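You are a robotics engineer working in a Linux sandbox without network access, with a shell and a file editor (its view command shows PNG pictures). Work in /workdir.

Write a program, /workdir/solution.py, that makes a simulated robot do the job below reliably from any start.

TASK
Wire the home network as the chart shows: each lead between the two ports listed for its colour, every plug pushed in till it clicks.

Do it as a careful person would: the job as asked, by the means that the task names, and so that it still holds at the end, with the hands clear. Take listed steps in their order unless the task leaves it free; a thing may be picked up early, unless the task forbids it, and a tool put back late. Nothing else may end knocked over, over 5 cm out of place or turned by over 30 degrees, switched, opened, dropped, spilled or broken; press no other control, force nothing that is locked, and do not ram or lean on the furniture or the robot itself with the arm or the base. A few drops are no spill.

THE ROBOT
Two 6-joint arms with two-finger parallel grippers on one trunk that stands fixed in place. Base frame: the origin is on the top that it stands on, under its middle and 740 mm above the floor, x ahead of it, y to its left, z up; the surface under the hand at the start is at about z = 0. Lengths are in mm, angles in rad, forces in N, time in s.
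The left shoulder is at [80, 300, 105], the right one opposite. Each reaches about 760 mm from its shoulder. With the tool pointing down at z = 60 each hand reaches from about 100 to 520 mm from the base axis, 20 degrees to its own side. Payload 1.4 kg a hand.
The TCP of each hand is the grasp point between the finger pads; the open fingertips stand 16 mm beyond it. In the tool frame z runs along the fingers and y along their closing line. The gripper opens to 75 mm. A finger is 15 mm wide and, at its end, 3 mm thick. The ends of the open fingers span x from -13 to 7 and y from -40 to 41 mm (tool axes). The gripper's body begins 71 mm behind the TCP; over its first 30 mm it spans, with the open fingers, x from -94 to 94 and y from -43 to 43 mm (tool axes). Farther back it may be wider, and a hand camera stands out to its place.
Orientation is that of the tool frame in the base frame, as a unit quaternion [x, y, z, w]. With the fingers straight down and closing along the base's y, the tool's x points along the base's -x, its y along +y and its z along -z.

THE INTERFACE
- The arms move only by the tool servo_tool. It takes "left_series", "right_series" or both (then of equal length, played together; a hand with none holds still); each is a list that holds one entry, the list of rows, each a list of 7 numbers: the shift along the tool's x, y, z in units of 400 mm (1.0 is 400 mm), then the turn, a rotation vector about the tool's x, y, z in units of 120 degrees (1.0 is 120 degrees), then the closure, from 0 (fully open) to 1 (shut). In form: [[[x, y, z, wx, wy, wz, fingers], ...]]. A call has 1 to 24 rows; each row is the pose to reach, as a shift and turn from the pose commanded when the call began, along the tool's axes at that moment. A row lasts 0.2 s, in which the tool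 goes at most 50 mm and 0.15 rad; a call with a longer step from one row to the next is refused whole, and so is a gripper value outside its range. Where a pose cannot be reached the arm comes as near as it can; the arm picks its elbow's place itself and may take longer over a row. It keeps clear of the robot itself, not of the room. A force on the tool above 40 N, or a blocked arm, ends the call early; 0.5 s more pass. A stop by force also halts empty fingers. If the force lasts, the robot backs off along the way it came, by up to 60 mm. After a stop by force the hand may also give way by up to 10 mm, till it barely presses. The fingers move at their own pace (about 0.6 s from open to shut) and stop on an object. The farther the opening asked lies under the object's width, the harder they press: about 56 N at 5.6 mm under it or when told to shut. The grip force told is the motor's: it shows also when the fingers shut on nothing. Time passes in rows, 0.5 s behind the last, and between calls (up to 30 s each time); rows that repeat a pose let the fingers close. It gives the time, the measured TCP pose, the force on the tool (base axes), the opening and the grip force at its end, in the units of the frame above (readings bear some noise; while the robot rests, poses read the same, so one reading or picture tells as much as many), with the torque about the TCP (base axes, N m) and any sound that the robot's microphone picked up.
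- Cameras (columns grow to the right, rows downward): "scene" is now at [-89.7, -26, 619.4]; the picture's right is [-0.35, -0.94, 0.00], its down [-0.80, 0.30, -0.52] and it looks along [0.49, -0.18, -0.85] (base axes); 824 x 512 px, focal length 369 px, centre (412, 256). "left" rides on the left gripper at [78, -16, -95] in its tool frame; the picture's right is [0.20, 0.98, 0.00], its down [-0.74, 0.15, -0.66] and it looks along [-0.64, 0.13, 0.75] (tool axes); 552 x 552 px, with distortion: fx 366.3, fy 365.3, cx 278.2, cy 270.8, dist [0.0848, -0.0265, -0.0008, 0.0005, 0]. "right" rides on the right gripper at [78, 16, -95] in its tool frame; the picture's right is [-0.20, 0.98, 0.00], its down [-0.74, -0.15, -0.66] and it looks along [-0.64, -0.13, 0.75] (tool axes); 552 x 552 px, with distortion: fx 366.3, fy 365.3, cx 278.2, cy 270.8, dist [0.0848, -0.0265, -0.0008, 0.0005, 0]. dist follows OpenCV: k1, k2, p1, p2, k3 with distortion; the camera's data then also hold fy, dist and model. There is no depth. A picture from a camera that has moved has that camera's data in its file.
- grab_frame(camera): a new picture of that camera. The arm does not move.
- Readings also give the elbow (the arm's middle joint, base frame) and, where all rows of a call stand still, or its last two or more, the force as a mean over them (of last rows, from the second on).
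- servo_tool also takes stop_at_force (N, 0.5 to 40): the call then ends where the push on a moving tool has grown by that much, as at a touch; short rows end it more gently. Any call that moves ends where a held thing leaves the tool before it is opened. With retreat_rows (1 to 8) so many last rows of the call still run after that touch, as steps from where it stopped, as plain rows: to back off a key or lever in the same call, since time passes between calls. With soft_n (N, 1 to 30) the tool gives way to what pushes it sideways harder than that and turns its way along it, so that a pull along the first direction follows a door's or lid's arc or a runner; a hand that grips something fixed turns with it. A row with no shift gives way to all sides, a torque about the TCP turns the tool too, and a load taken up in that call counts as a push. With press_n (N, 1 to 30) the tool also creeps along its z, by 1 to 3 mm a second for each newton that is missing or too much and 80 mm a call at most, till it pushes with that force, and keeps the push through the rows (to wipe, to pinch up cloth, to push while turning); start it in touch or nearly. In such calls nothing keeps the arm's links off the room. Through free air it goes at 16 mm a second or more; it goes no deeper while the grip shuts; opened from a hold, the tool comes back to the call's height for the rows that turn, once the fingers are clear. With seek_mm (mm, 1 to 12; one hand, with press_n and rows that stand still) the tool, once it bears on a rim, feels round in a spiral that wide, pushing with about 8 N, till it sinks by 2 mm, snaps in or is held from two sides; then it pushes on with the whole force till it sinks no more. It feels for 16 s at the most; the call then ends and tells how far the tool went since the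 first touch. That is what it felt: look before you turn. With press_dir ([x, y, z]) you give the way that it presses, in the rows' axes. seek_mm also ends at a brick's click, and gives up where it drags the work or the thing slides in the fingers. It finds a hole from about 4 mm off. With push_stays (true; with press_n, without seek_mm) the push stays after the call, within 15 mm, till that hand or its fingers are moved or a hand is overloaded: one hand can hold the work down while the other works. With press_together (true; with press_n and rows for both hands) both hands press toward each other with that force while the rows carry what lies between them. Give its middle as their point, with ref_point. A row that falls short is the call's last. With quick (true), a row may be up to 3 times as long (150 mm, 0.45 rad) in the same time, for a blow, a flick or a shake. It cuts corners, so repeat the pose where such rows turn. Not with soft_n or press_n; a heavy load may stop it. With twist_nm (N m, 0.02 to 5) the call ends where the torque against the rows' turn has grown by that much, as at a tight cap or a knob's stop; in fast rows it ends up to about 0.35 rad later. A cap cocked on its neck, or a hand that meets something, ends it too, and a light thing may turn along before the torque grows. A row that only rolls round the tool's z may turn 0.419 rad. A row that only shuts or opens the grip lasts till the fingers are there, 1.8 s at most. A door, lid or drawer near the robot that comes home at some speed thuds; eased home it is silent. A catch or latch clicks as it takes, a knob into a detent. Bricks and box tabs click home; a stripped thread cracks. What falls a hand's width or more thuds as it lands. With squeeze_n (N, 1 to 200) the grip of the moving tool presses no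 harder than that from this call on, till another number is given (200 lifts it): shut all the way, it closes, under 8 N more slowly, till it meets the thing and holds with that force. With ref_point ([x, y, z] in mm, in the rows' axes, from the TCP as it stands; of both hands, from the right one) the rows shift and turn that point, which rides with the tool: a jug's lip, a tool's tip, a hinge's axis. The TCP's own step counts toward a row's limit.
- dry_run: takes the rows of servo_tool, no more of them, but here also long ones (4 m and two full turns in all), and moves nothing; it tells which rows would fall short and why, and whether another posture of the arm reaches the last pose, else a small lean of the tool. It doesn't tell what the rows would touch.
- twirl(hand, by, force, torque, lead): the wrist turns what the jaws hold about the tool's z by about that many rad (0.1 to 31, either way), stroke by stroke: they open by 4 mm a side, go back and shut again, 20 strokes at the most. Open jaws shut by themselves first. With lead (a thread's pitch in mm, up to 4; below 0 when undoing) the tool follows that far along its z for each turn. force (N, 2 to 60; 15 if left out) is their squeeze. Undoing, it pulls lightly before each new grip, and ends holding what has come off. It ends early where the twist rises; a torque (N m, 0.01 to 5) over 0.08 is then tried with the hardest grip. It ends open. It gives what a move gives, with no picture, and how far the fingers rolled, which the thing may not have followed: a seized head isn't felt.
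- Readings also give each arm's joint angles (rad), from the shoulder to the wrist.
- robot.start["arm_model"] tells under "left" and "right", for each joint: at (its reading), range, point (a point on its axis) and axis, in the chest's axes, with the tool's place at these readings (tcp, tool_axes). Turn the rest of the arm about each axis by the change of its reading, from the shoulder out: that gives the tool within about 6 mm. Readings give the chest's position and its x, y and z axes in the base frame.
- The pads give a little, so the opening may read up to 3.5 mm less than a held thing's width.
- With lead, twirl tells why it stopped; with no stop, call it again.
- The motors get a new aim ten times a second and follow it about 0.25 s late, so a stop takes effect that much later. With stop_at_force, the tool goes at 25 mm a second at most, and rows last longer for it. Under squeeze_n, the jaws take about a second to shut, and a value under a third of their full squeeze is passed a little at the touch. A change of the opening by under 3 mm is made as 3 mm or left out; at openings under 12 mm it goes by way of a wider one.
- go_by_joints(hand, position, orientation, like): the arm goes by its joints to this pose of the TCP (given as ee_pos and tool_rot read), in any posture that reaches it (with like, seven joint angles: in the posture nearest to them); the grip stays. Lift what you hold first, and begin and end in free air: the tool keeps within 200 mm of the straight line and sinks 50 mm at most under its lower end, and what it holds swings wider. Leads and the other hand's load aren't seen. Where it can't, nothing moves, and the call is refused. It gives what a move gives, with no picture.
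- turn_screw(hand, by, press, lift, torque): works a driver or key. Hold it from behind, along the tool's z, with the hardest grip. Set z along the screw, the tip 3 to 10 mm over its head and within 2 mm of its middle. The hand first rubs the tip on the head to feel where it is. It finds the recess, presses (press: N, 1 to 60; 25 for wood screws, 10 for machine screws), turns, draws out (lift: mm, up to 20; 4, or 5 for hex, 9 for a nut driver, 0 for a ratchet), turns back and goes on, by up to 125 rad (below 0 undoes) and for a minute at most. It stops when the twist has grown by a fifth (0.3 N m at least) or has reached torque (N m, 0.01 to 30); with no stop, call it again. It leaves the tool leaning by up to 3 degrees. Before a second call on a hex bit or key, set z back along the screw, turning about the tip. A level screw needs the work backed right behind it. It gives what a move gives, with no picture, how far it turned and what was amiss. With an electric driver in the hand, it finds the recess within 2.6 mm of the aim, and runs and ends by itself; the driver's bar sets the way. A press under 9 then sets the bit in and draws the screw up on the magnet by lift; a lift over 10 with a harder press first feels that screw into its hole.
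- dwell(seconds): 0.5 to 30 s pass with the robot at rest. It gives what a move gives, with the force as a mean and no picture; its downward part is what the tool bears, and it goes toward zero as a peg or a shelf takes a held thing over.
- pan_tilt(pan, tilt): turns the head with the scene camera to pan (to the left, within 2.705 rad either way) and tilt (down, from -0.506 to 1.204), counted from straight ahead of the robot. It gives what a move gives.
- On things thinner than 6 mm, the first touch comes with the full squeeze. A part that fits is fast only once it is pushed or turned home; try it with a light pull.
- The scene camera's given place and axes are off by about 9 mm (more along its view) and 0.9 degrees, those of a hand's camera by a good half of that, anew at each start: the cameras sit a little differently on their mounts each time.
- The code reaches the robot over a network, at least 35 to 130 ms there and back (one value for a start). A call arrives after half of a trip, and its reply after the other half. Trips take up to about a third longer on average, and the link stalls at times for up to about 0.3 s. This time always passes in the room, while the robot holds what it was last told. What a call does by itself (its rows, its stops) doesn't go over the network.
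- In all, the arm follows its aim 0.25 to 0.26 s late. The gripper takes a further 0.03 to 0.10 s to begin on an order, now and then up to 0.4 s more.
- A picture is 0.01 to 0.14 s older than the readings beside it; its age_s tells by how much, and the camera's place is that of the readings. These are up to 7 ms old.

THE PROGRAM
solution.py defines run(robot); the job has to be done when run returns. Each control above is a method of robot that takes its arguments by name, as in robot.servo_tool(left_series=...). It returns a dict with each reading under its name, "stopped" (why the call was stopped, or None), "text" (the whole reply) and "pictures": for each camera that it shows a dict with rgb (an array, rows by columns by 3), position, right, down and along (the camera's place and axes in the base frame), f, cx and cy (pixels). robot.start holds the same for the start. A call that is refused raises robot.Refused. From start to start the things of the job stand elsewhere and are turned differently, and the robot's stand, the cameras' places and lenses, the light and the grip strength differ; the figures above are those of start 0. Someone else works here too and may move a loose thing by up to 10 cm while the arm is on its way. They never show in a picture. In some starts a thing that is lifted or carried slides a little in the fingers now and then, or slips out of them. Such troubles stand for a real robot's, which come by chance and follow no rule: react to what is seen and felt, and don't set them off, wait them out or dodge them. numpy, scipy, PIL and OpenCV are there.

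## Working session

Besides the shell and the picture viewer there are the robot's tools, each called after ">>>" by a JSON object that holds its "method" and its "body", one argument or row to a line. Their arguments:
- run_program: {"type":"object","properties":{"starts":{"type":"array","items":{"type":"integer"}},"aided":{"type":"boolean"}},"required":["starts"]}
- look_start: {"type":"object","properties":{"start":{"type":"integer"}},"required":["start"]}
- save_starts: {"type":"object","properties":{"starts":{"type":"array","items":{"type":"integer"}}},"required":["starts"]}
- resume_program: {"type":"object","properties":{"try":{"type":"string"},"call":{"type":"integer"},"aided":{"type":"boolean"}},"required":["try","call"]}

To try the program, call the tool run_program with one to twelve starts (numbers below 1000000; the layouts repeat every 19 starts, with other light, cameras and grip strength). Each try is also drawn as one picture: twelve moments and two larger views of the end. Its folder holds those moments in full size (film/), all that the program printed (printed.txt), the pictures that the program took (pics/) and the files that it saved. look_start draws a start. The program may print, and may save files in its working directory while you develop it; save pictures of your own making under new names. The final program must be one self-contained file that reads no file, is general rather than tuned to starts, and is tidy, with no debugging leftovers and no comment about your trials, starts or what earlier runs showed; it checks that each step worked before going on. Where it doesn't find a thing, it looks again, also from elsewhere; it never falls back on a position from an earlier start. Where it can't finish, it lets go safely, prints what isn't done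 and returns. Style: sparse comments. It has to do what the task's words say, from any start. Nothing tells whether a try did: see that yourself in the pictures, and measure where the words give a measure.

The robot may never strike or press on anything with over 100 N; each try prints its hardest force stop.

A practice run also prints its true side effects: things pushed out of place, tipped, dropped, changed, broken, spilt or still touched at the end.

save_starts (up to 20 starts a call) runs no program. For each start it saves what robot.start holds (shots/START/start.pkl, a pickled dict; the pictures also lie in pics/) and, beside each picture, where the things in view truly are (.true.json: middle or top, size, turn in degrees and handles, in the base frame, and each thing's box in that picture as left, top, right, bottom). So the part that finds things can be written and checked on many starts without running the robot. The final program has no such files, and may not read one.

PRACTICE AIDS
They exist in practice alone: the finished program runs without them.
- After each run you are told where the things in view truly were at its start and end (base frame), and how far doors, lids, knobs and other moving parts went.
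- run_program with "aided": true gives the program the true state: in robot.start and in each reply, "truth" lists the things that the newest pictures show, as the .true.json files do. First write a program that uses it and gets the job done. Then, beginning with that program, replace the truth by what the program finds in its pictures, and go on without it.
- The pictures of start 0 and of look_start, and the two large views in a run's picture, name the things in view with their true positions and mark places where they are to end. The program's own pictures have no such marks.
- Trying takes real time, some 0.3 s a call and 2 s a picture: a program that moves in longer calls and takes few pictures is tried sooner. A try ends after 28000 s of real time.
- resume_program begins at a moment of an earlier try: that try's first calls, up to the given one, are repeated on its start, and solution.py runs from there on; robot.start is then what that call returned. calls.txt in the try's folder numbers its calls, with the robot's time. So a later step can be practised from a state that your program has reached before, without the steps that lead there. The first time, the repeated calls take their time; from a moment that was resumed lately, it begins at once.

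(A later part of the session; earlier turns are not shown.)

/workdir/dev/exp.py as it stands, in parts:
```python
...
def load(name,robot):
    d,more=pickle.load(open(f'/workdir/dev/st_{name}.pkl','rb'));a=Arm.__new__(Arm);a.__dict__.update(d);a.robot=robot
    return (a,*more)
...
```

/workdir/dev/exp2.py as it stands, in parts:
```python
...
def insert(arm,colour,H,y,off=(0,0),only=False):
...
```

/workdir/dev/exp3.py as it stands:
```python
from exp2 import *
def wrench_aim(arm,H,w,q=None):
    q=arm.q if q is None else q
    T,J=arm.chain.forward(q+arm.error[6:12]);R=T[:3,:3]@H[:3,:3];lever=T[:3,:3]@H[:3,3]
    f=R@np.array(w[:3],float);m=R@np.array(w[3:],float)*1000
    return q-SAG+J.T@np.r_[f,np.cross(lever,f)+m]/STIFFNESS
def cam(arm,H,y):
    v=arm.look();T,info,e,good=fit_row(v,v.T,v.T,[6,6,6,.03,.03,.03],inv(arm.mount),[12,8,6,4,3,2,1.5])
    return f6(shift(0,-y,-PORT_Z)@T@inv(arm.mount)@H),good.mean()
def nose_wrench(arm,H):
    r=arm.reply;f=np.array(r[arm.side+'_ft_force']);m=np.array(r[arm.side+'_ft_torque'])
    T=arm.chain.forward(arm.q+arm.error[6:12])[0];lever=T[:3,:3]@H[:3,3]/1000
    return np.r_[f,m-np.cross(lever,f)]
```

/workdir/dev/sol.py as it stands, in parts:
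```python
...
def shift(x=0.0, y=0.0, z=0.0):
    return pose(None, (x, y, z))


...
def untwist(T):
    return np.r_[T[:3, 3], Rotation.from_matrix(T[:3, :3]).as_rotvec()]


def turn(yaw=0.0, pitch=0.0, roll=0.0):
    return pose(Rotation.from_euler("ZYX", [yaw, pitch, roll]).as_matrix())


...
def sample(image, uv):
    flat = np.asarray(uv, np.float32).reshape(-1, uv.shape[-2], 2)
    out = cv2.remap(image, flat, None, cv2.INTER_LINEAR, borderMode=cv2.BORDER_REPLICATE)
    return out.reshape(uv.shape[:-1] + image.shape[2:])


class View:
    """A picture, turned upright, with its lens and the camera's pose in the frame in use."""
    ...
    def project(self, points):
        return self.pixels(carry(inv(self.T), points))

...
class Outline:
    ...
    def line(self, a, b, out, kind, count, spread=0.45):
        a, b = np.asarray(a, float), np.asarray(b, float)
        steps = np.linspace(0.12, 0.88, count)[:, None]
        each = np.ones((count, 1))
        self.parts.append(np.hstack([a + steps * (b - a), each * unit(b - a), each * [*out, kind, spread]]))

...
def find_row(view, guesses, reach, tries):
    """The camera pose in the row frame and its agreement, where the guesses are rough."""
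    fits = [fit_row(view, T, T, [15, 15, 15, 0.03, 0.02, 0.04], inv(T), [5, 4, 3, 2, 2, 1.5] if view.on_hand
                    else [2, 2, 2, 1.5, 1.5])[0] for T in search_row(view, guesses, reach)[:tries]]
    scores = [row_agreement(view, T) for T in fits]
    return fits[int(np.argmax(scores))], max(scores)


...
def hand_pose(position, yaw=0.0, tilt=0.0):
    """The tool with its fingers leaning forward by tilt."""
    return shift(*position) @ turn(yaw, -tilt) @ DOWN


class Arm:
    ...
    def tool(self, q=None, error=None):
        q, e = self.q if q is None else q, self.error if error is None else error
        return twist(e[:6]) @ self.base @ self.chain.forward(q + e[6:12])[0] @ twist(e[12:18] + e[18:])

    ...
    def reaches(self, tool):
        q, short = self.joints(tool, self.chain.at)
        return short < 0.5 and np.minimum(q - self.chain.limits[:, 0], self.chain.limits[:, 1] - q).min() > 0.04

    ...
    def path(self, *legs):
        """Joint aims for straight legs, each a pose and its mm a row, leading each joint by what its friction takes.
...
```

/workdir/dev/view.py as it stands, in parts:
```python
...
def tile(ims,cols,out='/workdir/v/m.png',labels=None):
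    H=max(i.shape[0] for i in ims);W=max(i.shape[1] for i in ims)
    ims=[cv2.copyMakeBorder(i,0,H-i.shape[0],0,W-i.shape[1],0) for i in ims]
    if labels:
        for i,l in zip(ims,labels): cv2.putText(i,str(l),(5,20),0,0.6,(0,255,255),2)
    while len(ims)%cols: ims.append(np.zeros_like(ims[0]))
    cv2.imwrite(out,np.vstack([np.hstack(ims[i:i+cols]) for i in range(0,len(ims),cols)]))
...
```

>>> {"method": "resume_program", "body": {
  "try": "018_start0",
  "call": 17
}}

```text
start 0: the program ran to its end; ended at 88 s after 51 calls; force stops 0; side effects: net red lead b is still touched; picture: runs/025_start0/film.png
truly, at the start (base frame, mm): red patch lead middle [334.0, 148.0, 3.0]; red plug middle [429.0, 173.0, 6.0], turned -87.0 degrees; red plug middle [431.0, 133.0, 6.0], turned -87.0 degrees; yellow patch lead middle [327.0, 272.0, 3.0]; yellow plug middle [419.0, 305.0, 6.0], turned -83.0 degrees; yellow plug middle [424.0, 265.0, 6.0], turned -83.0 degrees; green patch lead middle [349.0, -147.0, 3.0]; green plug middle [441.0, -82.0, 6.0], turned -65.0 degrees; green plug middle [458.0, -118.0, 6.0], turned -65.0 degrees; orange patch lead middle [284.0, 70.0, 3.0]; orange plug middle [396.0, 84.0, 6.0], turned -93.0 degrees; orange plug middle [394.0, 44.0, 6.0], turned -93.0 degrees; blue patch lead middle [275.0, 3.0, 3.0]; blue plug middle [388.0, 8.0, 6.0], turned -98.0 degrees; blue plug middle [383.0, -32.0, 6.0], turned -98.0 degrees; pink patch lead middle [210.0, -282.0, 3.0]
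truly, at the end (base frame, mm): red patch lead middle [362.0, 257.0, 10.0]; red plug middle [435.0, 190.0, 6.0], turned -135.0 degrees; red plug middle [452.0, 282.0, 26.0], turned -89.0 degrees; yellow patch lead middle [327.0, 300.0, 3.0]; yellow plug middle [421.0, 306.0, 6.0], turned -97.0 degrees; yellow plug middle [422.0, 268.0, 6.0], turned -102.0 degrees; green patch lead middle [349.0, -147.0, 3.0]; green plug middle [441.0, -82.0, 6.0], turned -65.0 degrees; green plug middle [458.0, -118.0, 6.0], turned -65.0 degrees; orange patch lead middle [284.0, 70.0, 3.0]; orange plug middle [396.0, 84.0, 6.0], turned -93.0 degrees; orange plug middle [394.0, 44.0, 6.0], turned -93.0 degrees; blue patch lead middle [275.0, 3.0, 3.0]; blue plug middle [388.0, 8.0, 6.0], turned -98.0 degrees; blue plug middle [383.0, -32.0, 6.0], turned -98.0 degrees; pink patch lead middle [210.0, -282.0, 3.0]
firewall LAN True at [-12.74  -1.75  -0.87] dH [0.07 0.05 0.03] 26 29
    0 True lean [0. 0.] cam [ 1.7  -0.15  0.06] model [2.72 0.85 0.44]
switch 1 True at [-11.81  -2.64   1.12] dH [ 0.12  0.13 -0.07] 28 29
    0 True lean [0. 0.] cam [ 1.82  0.24 -0.04] model [2.64 1.12 0.56]
switch 3 True at [-10.67   0.14   0.12] dH [ 0.13  0.01 -0.06] 28 29
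    0 True lean [0. 0.] cam [ 1.88  0.23 -0.06] model [3.07 1.35 0.72]
switch 2 True at [-10.36  -0.17  -2.25] dH [ 0.11 -0.03 -0.05] 28 29
    0 True lean [0. 0.] cam [ 2.55 -0.21 -0.11] model [3.65 0.64 0.52]
switch 4 True at [-9.06 -0.72  1.76] dH [-0.04 -0.06  0.04] 28 29
    0 True lean [0. 0.] cam [ 2.43 -0.31 -0.01] model [3.55 1.13 0.62]
switch 5 True at [-8.68 -0.59  3.6 ] dH [-0.02  0.04 -0.08] 28 29
    0 True lean [0. 0.] cam [ 2.49  0.02 -0.05] model [3.56 1.44 0.94]
switch 3 True at [-9.31 -2.13  5.44] dH [ 0.01 -0.05 -0.04] 28 29
    0 True lean [0. 0.] cam [ 2.31  0.05 -0.12] model [3.41 1.07 0.4 ]
switch 1 True at [-11.18  -0.11   0.01] dH [0.02 0.78 0.06] 27 30
    0 True lean [0. 0.] cam [ 2.13  0.88 -0.09] model [2.96 1.68 0.23]
firewall WAN True at [-10.79   0.34   0.17] dH [ 0.12 -0.71 -0.08] 27 29
    0 True lean [0. 0.] cam [ 2.67 -0.07 -0.16] model [3.52 1.19 0.11]
modem LAN True at [-11.26  -0.18  -0.91] dH [ 0.04  0.05 -0.01] 28 29
    0 True lean [0. 0.] cam [ 3.18 -0.23 -0.56] model [3.25 0.28 0.17]
```

```bash
cd /workdir/dev; cat > an18.py <<'E'
from exp3 import *
from view import tile
ims=[]
for n in (1,4,5,9,7,10,13,0,12):
    s=pickle.load(open(f'../shots/{n}/start.pkl','rb'));v=View(s['pictures']['scene'])
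    v.T,sc=find_row(v,[turn(a*DEG)@shift(-x,-60)@v.told for a in(-2,0,2) for x in range(370,551,20)],(160,15),8)
    x,y=np.meshgrid(np.arange(20,-470,-1.),np.arange(470,-560,-1.),indexing='ij')
    im=sample(v.rgb,v.project(np.dstack([x,y,0*x+3])))[...,::-1].astype(np.uint8).copy()
    for xx in(-150,-364): cv2.line(im,(0,20-xx),(1030,20-xx),(0,0,0),1)
    ims.append(cv2.resize(im,None,fx=.62,fy=.62,interpolation=cv2.INTER_AREA))
tile(ims,3,labels=(1,4,5,9,7,10,13,0,12))
E
python3 an18.py
```

```text
(no output)
```

View /workdir/v/m.png

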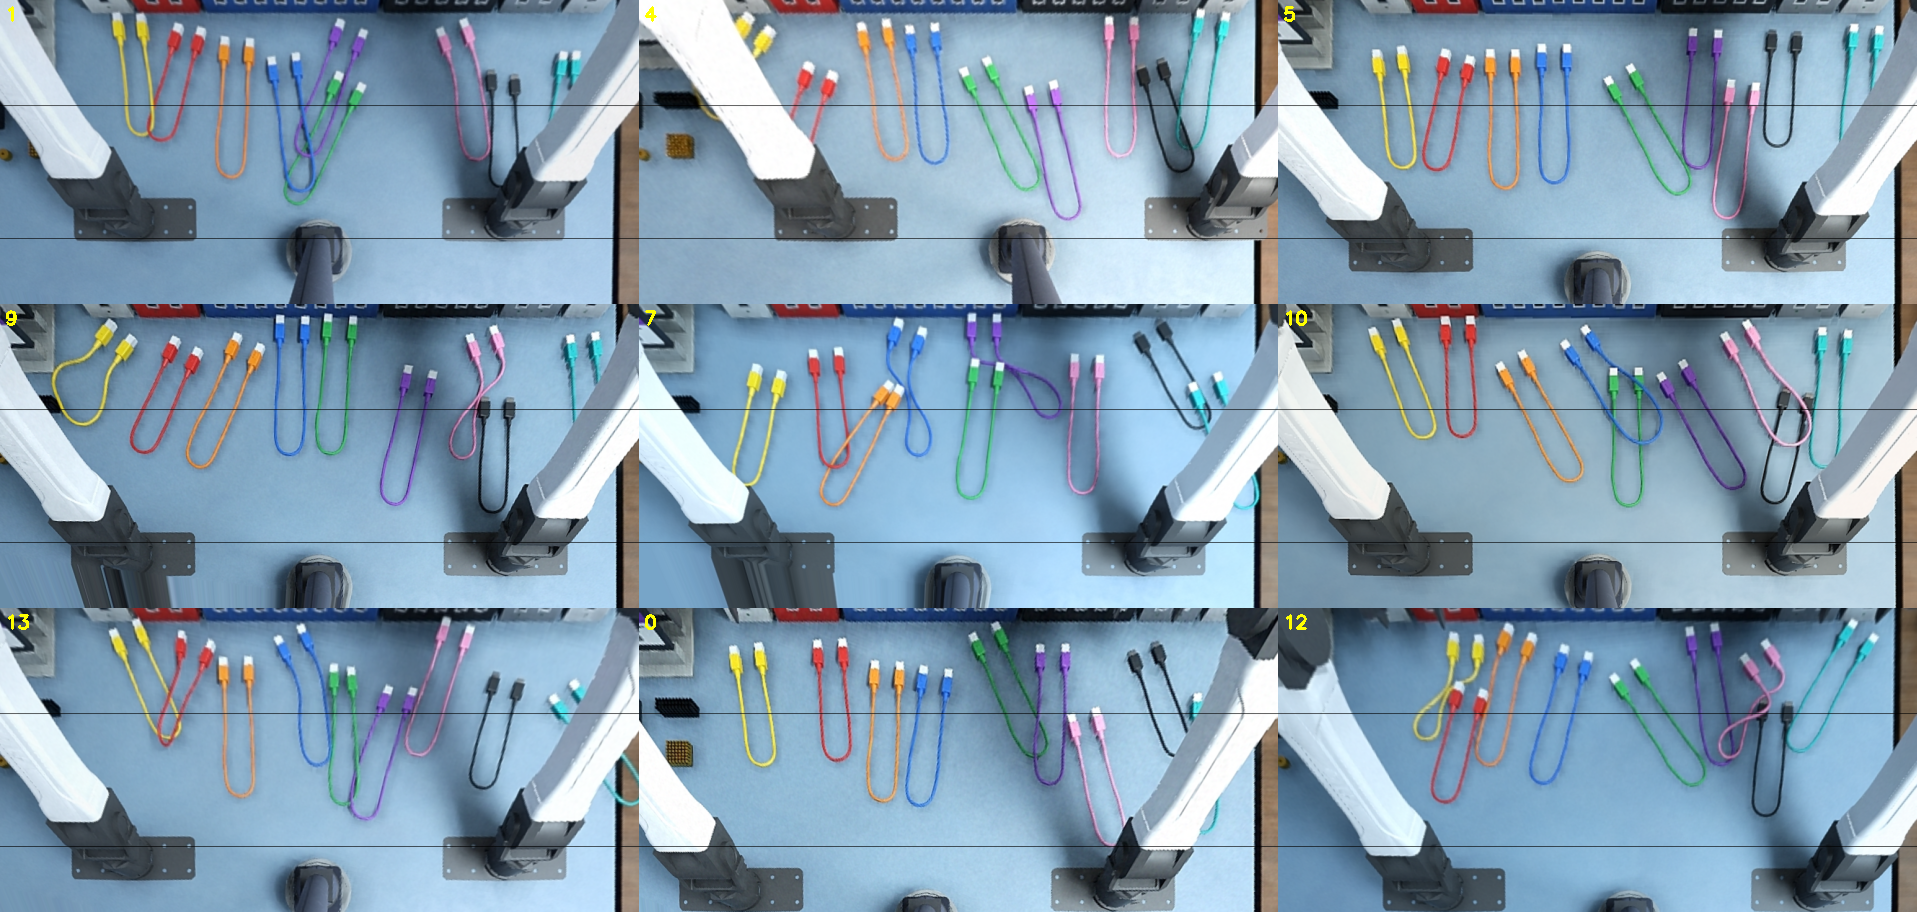

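```bash
cd /workdir; cat > solution.py <<'E'
import sys
sys.path.insert(0,'/workdir/dev')
from exp3 import *
def run(robot):
    arm=Arm(robot,'left',np.eye(4),{});T0=arm.tool();out=[]
    for tilt,z in((28,14),(8,16),(15,80)):
      for yaw in (0,30,-30) if tilt==28 else (0,):
        for y in (100,180,240,300,380):
            xs=list(range(330,109,-20))
            rows=[[*map(float,untwist(inv(T0)@hand_pose((x,y,z),yaw*DEG,tilt*DEG))/([400]*3+[120*DEG]*3)),0.6] for x in xs]
            r=robot.dry_run(left_series=[rows])
            out.append((tilt,z,yaw,y,r['text'],[x for x in xs if arm.reaches(hand_pose((x,y,z),yaw*DEG,tilt*DEG))][-1]))
    pickle.dump(out,open('dry.pkl','wb'));print(out[3][4][:900],list(r))
E
```

```text
(no output)
```

>>> {"method": "run_program", "body": {
  "starts": [0]
}}

```text
start 0: the program ran to its end; ended at 2 s after 25 calls; force stops 0; side effects: none; picture: runs/026_start0/film.png
truly, at the start (base frame, mm): red patch lead middle [334.0, 148.0, 3.0]; red plug middle [429.0, 173.0, 6.0], turned -87.0 degrees; red plug middle [431.0, 133.0, 6.0], turned -87.0 degrees; yellow patch lead middle [327.0, 272.0, 3.0]; yellow plug middle [419.0, 305.0, 6.0], turned -83.0 degrees; yellow plug middle [424.0, 265.0, 6.0], turned -83.0 degrees; green patch lead middle [349.0, -147.0, 3.0]; green plug middle [441.0, -82.0, 6.0], turned -65.0 degrees; green plug middle [458.0, -118.0, 6.0], turned -65.0 degrees; orange patch lead middle [284.0, 70.0, 3.0]; orange plug middle [396.0, 84.0, 6.0], turned -93.0 degrees; orange plug middle [394.0, 44.0, 6.0], turned -93.0 degrees; blue patch lead middle [275.0, 3.0, 3.0]; blue plug middle [388.0, 8.0, 6.0], turned -98.0 degrees; blue plug middle [383.0, -32.0, 6.0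], turned -98.0 degrees; pink patch lead middle [210.0, -282.0, 3.0]
truly, at the end (base frame, mm): red patch lead middle [334.0, 148.0, 3.0]; red plug middle [429.0, 173.0, 6.0], turned -87.0 degrees; red plug middle [431.0, 133.0, 6.0], turned -87.0 degrees; yellow patch lead middle [327.0, 272.0, 3.0]; yellow plug middle [419.0, 305.0, 6.0], turned -83.0 degrees; yellow plug middle [424.0, 265.0, 6.0], turned -83.0 degrees; green patch lead middle [349.0, -147.0, 3.0]; green plug middle [441.0, -82.0, 6.0], turned -65.0 degrees; green plug middle [458.0, -118.0, 6.0], turned -65.0 degrees; orange patch lead middle [284.0, 70.0, 3.0]; orange plug middle [396.0, 84.0, 6.0], turned -93.0 degrees; orange plug middle [394.0, 44.0, 6.0], turned -93.0 degrees; blue patch lead middle [275.0, 3.0, 3.0]; blue plug middle [388.0, 8.0, 6.0], turned -98.0 degrees; blue plug middle [383.0, -32.0, 6.0], turned -98.0 degrees; pink patch lead middle [210.0, -282.0, 3.0]
left hand would fall short: row 5, 6, 7, 8, 9, 10, 11, 12 (row 5: the arm would meet the robot's body; short by 11.0 mm and 0.0 rad; no clear posture reaches the last pose from here) ['stopped', 'text', 'left hand would fall short', 'pictures']
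```

```bash
cd /workdir && wc -l src/*.py dev/*.py && cat src/a_geom.py src/e_kin.py src/f_arm.py
```

```text
   148 src/a_geom.py
   203 src/b_edges.py
    56 src/c_fingers.py
   222 src/d_plugs.py
    39 src/e_kin.py
   176 src/f_arm.py
    20 dev/an1.py
     8 dev/an10.py
    16 dev/an11.py
    14 dev/an12.py
    27 dev/an13.py
    24 dev/an14.py
    14 dev/an15.py
     9 dev/an16.py
    10 dev/an17.py
    11 dev/an18.py
    23 dev/an2.py
    20 dev/an3.py
    22 dev/an4.py
    28 dev/an5.py
    40 dev/an6.py
    21 dev/an7.py
    19 dev/an8.py
    21 dev/an9.py
    89 dev/ba.py
    82 dev/ba2.py
    69 dev/base.py
    27 dev/cam.py
    97 dev/exp.py
    48 dev/exp2.py
    13 dev/exp3.py
    69 dev/fing.py
    16 dev/mk_c.py
    21 dev/mont.py
    23 dev/ov.py
    15 dev/pl.py
    19 dev/reach.py
    12 dev/rect.py
    12 dev/sheet.py
    10 dev/sheet2.py
   844 dev/sol.py
    45 dev/trace_.py
    35 dev/view.py
  2737 total
"""Wires the home network: nine leads, each between the two ports that the chart lists.

Lengths are in mm. Poses are 4x4 matrices. The row frame stands on the table under the middle
of the switch's face: x into the devices, y to the left, z up. A plug's frame is at the tip of
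its nose: x the way it points, z toward its latch.
"""
import cv2
import numpy as np
from scipy.ndimage import gaussian_filter1d
from scipy.spatial.transform import Rotation

CHART = {
    "red": ("modem LAN", "firewall WAN"),
    "yellow": ("firewall LAN", "switch 1"),
    "green": ("switch 3", "panel B"),
    "orange": ("switch 4", "panel A"),
    "blue": ("switch 5", "panel D"),
    "pink": ("switch 6", "panel E"),
    "purple": ("switch 7", "panel C"),
    "teal": ("switch 8", "server LAN"),
    "black": ("server USB", "backup USB"),
}

# The equipment: each port's y, and each device's left and right y, height and colour.
PORTS = {
    "modem LAN": 289.8, "firewall WAN": 215.4, "firewall LAN": 179.1,
    **{f"switch {i + 1}": 109.2 - 31.2 * i for i in range(8)},
    **{f"panel {c}": -173.0 - 31.2 * i for i, c in enumerate("ABCDE")},
    "server LAN": -360.8, "server USB": -397.1, "backup USB": -467.8,
}
DEVICES = {
    "modem": (322.8, 256.0, 54.4, (215, 215, 215)),
    "firewall": (245.9, 147.9, 54.4, (190, 35, 35)),
    "switch": (137.7, -138.0, 54.3, (30, 70, 160)),
    "panel": (-148.3, -322.6, 54.3, (30, 30, 32)),
    "server": (-332.9, -425.0, 83.2, (115, 120, 128)),
    "backup": (-435.6, -499.0, 54.1, (200, 200, 205)),
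}
PORT_Z = 27.5
PORT_FRAME = (18.7, 16.8)
PORT_HOLE = {False: (13.0, 9.0), True: (13.1, 5.5)}

DEG = np.pi / 180


def unit(v):
    v = np.asarray(v, float)
    return v / np.maximum(np.linalg.norm(v, axis=-1, keepdims=True), 1e-12)


def pose(rot=None, pos=(0, 0, 0)):
    T = np.eye(4)
    if rot is not None:
        T[:3, :3] = rot
    T[:3, 3] = pos
    return T


def shift(x=0.0, y=0.0, z=0.0):
    return pose(None, (x, y, z))


def twist(v):
    """The pose of a six-vector: shift, then rotation vector."""
    return pose(cv2.Rodrigues(np.asarray(v[3:6], float))[0], v[:3])


def untwist(T):
    return np.r_[T[:3, 3], Rotation.from_matrix(T[:3, :3]).as_rotvec()]


def turn(yaw=0.0, pitch=0.0, roll=0.0):
    return pose(Rotation.from_euler("ZYX", [yaw, pitch, roll]).as_matrix())


def angles(T):
    return Rotation.from_matrix(T[:3, :3]).as_euler("ZYX")


def inv(T):
    return pose(T[:3, :3].T, -T[:3, :3].T @ T[:3, 3])


def carry(T, points):
    return np.asarray(points, float) @ T[:3, :3].T + T[:3, 3]


def wrap(a):
    return (a + np.pi) % (2 * np.pi) - np.pi


def sample(image, uv):
    flat = np.asarray(uv, np.float32).reshape(-1, uv.shape[-2], 2)
    out = cv2.remap(image, flat, None, cv2.INTER_LINEAR, borderMode=cv2.BORDER_REPLICATE)
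    return out.reshape(uv.shape[:-1] + image.shape[2:])


class View:
    """A picture, turned upright, with its lens and the camera's pose in the frame in use."""

    def __init__(self, picture):
        self.rgb = np.asarray(picture["rgb"])
        self.size = np.array(self.rgb.shape[1::-1])
        self.focal = np.array([picture["f"], picture.get("fy", picture["f"])], float)
        self.centre = np.array([picture["cx"], picture["cy"]], float)
        self.dist = np.array(picture.get("dist", np.zeros(5)), float)
        axes = np.array([picture["right"], picture["down"], picture["along"]], float).T
        self.on_hand = "dist" in picture
        if self.on_hand:
            self.rgb = self.rgb[::-1, ::-1]
            self.centre = self.size - 1 - self.centre
            self.dist = self.dist * [1, 1, -1, -1, 1]
            axes = axes * [-1, -1, 1]
        self.rgb = np.ascontiguousarray(self.rgb, np.float32)
        self.told = pose(Rotation.from_matrix(axes).as_matrix(), picture["position"])
        self.T = self.told
        self.hidden = np.zeros(self.rgb.shape[:2], np.uint8)

    def pixels(self, X):
        depth = np.maximum(X[..., 2], 1.0)
        x, y = X[..., 0] / depth, X[..., 1] / depth
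        k1, k2, p1, p2, k3 = self.dist
        r2 = np.minimum(x * x + y * y, 1.6)
        gain = 1 + r2 * (k1 + r2 * (k2 + r2 * k3))
        u = x * gain + 2 * p1 * x * y + p2 * (r2 + 2 * x * x)
        v = y * gain + 2 * p2 * x * y + p1 * (r2 + 2 * y * y)
        return np.stack([u, v], -1) * self.focal + self.centre

    def project(self, points):
        return self.pixels(carry(inv(self.T), points))

    def on_plane(self, uv, z):
        K = np.array([[self.focal[0], 0, self.centre[0]], [0, self.focal[1], self.centre[1]], [0, 0, 1]])
        xy = cv2.undistortPoints(np.asarray(uv, float).reshape(-1, 1, 2), K, self.dist)[:, 0]
        rays = np.c_[xy, np.ones(len(xy))] @ self.T[:3, :3].T
        return self.T[:3, 3] + rays * ((z - self.T[2, 3]) / np.minimum(rays[:, 2], -1e-3))[:, None]

    def shows(self, uv, margin=3):
        inside = ((uv > margin) & (uv < self.size - 1 - margin)).all(-1)
        at = np.clip(np.round(uv), 0, self.size - 1).astype(int)
        return inside & (self.hidden[at[..., 1], at[..., 0]] == 0)

    def hide(self, X):
        """Marks what lies behind the hull of these points, given in the camera's frame."""
        if X[:, 2].min() > 10:
            hull = cv2.convexHull(np.round(np.clip(self.pixels(X), -4000, 4000)).astype(np.int32))
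            cv2.fillConvexPoly(self.hidden, hull, 1)
            cv2.polylines(self.hidden, [hull], True, 1, 2)


# ---------------------------------------------------------------- kinematics

JOINTS = [0, 1, 3, 4, 5, 6]


class Chain:
    def __init__(self, model, chest):
        self.at = np.array(model["at"])[JOINTS]
        self.points = np.array(model["point"])[JOINTS] + chest
        self.axes = unit(np.array(model["axis"])[JOINTS])
        self.limits = np.array(model["range"])[JOINTS]
        self.tool = pose(Rotation.from_matrix(np.array(model["tool_axes"]).T).as_matrix(), model["tcp"] + chest)

    def forward(self, q):
        """The tool's pose and the Jacobian at the TCP."""
        T, axes, points = np.eye(4), [], []
        for axis, point, angle in zip(self.axes, self.points, q - self.at):
            axes.append(T[:3, :3] @ axis)
            points.append(carry(T, point))
            rot = cv2.Rodrigues(axis * angle)[0]
            T = T @ pose(rot, point - rot @ point)
        T = T @ self.tool
        axes = np.array(axes)
        return T, np.vstack([np.cross(axes, T[:3, 3] - np.array(points)).T, axes.T])

    def inverse(self, T, q, zeros):
        """The joint angles for a pose, and how far they fall short of it."""
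        scale = np.array([1, 1, 1, 150, 150, 150.0])
        for _ in range(50):
            now, J = self.forward(q + zeros)
            miss = scale * np.r_[T[:3, 3] - now[:3, 3], Rotation.from_matrix(T[:3, :3] @ now[:3, :3].T).as_rotvec()]
            if np.linalg.norm(miss) < 0.01:
                break
            J = J * scale[:, None]
            step = np.linalg.solve(J.T @ J + 20 * np.eye(6), J.T @ miss)
            q = np.clip(q + step * min(1, 0.4 / np.abs(step).max()), *self.limits.T)
        return q, np.linalg.norm(miss)


# ---------------------------------------------------------------- an arm

# How far friction and weight hold each joint off its aim, and the joints' springs (N mm a rad).
LAG = np.array([6.5, 17, 16, 15, 15, 14]) * 1e-3
SAG = np.array([0, 2.5, 2.5, 0, 0, 0]) * 1e-3
SHAKE = LAG * [1, 1, -1, -1, 1, 1]
STIFFNESS = np.array([80, 80, 80, 11, 11, 11]) * 1e3
OPEN = 75.0
DOWN = pose(np.diag([-1.0, 1.0, -1.0]))
# Spreads of the base's place, the joints' zeros, the tool's place and a part that changes from pose to pose.
DOUBT = np.r_[14, 8, 3, 0.005, 0.005, 0.025, [0.035] * 6, [1.0] * 3, [0.008] * 3, [1.3] * 3, [0.005] * 3]
PLAY = np.r_[[0.7] * 3, [0.003] * 3]
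STRAIN = np.r_[[2.0] * 3, [0.008] * 3]


def hand_pose(position, yaw=0.0, tilt=0.0):
    """The tool with its fingers leaning forward by tilt."""
    return shift(*position) @ turn(yaw, -tilt) @ DOWN


class Arm:
    """Moves the fingers to poses in the row frame, and learns from the ports where they truly are."""

    def __init__(self, robot, side, base, plugged):
        self.robot, self.side, self.base, self.plugged = robot, side, base, plugged
        self.chain = Chain(robot.start["arm_model"][side], np.array(robot.start["chest position"]))
        self.note(robot.start)
        self.aim = self.q.copy()
        self.opening, self.heard, self.stopped = OPEN, "", False
        self.held, self.colour = None, None
        self.told_mount = inv(self.chain.forward(self.q)[0]) @ View(robot.start["pictures"][side]).told
        self.mount = self.told_mount
        self.error, self.doubt = np.zeros(24), np.diag(DOUBT ** 2)
        self.sighted_at = self.tool()

    def note(self, reply):
        self.reply = reply
        self.width = reply[self.side + "_width"]
        q = np.array(reply[self.side + "_joint angles"])[JOINTS]
        T, J = self.chain.forward(q)
        miss = np.array(reply[self.side + "_ee_pos"]) - T[:3, 3]
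        self.q = q + J[:3].T @ np.linalg.solve(J[:3] @ J[:3].T + 1e4 * np.eye(3), miss)

    def tool(self, q=None, error=None):
        q, e = self.q if q is None else q, self.error if error is None else error
        return twist(e[:6]) @ self.base @ self.chain.forward(q + e[6:12])[0] @ twist(e[12:18] + e[18:])

    def joints(self, tool, near=None):
        """The readings at which the fingers are at this pose, and how far they fall short."""
        e = self.error
        T = inv(twist(e[:6]) @ self.base) @ tool @ inv(twist(e[12:18] + e[18:]))
        return self.chain.inverse(T, self.q if near is None else near, e[6:12])

    def reaches(self, tool):
        q, short = self.joints(tool, self.chain.at)
        return short < 0.5 and np.minimum(q - self.chain.limits[:, 0], self.chain.limits[:, 1] - q).min() > 0.04

    def play(self, aims, **options):
        """Sends joint aims as rows, in as many calls as they need."""
        closure = float(np.clip(1 - self.opening / OPEN, 0, 1))
        aims = self.spaced(aims)
        for first in range(0, len(aims), 24):
            part = aims[first:first + 24]
            origin = inv(self.chain.forward(self.aim)[0])
            rows = [[*map(float, untwist(origin @ self.chain.forward(q)[0]) / ([400] * 3 + [120 * DEG] * 3)), closure]
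                    for q in part]
            self.note(self.robot.servo_tool(**{self.side + "_series": [rows]}, **options))
            self.aim = part[-1]
            self.heard += str(self.reply.get("heard", ""))
            if self.reply["stopped"]:
                self.aim, self.stopped = self.q.copy(), True
                return False
        return True

    def path(self, *legs):
        """Joint aims for straight legs, each a pose and its mm a row, leading each joint by what its friction takes.

        Gives the aims, and the angles that the joints should then have.
        """
        here, q = self.tool(), self.q
        lead = np.clip(self.aim - q + SAG, -LAG, LAG)
        aims, run = [], np.zeros(6)
        for target, pace in legs:
            way, spin = target[:3, 3] - here[:3, 3], untwist(inv(here) @ target)[3:]
            count = int(max(np.linalg.norm(way) / pace, np.linalg.norm(spin) / min(0.09, pace / 200))) + 1
            for k in np.arange(1, count + 1) / count:
                step = self.joints(shift(*k * way) @ here @ twist(np.r_[0, 0, 0, k * spin]), q)[0]
                run = np.where(run * (step - q) < 0, 0, run) + step - q
                lead = np.where(np.abs(run) > 0.002, np.sign(run) * LAG, lead)
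                aims.append(np.clip(step + lead - SAG, *self.chain.limits.T))
                q = step
            here = target
        return aims, q

    def move(self, *targets, pace=30.0, rest=2, settle=False):
        """Goes through these poses. To settle, a fading shake lets the joints slip to the middle of their friction's band."""
        aims, q = self.path(*[(target, pace) for target in targets])
        if settle:
            aims += [q - SAG + SHAKE * a * (-1) ** k for k, a in enumerate(np.linspace(1.9, 0.7, 8))] + [q - SAG]
        else:
            aims += aims[-1:] * rest
        return self.play(aims)

    def regain(self):
        """After a stop the robot's aim is not known. In free air, it is where the joints settle."""
        self.stopped = False
        self.play([self.aim + SHAKE * a * (-1) ** k for k, a in enumerate(np.linspace(2.2, 0.6, 12))] + [self.aim] * 2)
        self.aim = self.q - SAG

    def bearing(self, q, wrench):
        """How far the aims lie off the angles q for the held plug to press with this force and torque at its nose."""
        T, J = self.chain.forward(q + self.error[6:12])
        nose = T[:3, :3] @ self.held[:3]
        force, torque = nose[:, :3] @ wrench[:3], nose[:, :3] @ wrench[3:]
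        return J.T @ np.r_[force, np.cross(nose[:, 3], force) + torque] / STIFFNESS

    def spaced(self, aims):
        """The aims with more between them where a row would be too long."""
        out, last = [], self.aim
        for q in aims:
            d = untwist(inv(self.chain.forward(last)[0]) @ self.chain.forward(q)[0])
            count = int(max(np.linalg.norm(d[:3]) / 45, np.linalg.norm(d[3:]) / 0.135)) + 1
            out += [last + (q - last) * (k + 1) / count for k in range(count)]
            last = q
        return out

    def grip(self, opening, rows=3, **options):
        self.opening = opening
        return self.play([self.aim] * rows, **options)

    def picture(self):
        view = View(self.robot.grab_frame(camera=self.side)["pictures"][self.side])
        view.T = self.tool() @ self.mount
        hide_fingers(view, self.mount, self.width)
        balance(view)
        return view

    def look(self, learn=True):
        """A picture from the hand, placed by the ports where they show."""
        view = self.picture()
        for port, colour in self.plugged.items():
            hide_plug(view, colour, seat(port, shape_of(colour).nose[0]))
        clear = view.hidden.copy()
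        if self.held is not None:
            hide_plug(view, self.colour, self.tool() @ self.held)
        view.placed = self.sight(view, learn)
        view.hidden = clear
        return view

    def expect(self):
        """How the errors show in the tool's pose, and the spread of that pose."""
        here = self.tool()
        keep = np.r_[np.ones(18), [np.exp(-np.linalg.norm(here[:3, 3] - self.sighted_at[:3, 3]) / 120)] * 6]
        self.error = self.error * keep
        self.doubt = self.doubt * np.outer(keep, keep) + np.diag((1 - keep ** 2) * DOUBT ** 2)
        self.sighted_at = here = self.tool()
        H = np.array([untwist(inv(here) @ self.tool(error=self.error + 1e-5 * e)) / 1e-5 for e in np.eye(24)]).T
        return H, H @ self.doubt @ H.T + np.diag(PLAY ** 2)

    def sight(self, view, learn=True, start=None):
        """Sets the view's pose by the ports that it shows, and learns from that unless the arm is strained."""
        H, spread = self.expect()
        view.T = self.tool() @ self.mount
        loose = spread if learn else spread + np.diag(STRAIN ** 2)
        T, info, ports, cases = fit_row(view, view.T if start is None else start, view.T, loose, inv(self.mount),
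                                        [4, 3, 2, 1.5], 13 if start is None else 4)
        if ports.sum() < max(8, 0.45 * len(ports)) or ports.sum() + cases.sum() < 24:
            return False
        if learn:
            gain = self.doubt @ H.T @ np.linalg.inv(spread)
            self.error = self.error + gain @ untwist(inv(self.tool()) @ T @ inv(self.mount))
            self.doubt = self.doubt - gain @ (spread - np.linalg.inv(info)) @ gain.T
        view.T = T
        return True
```

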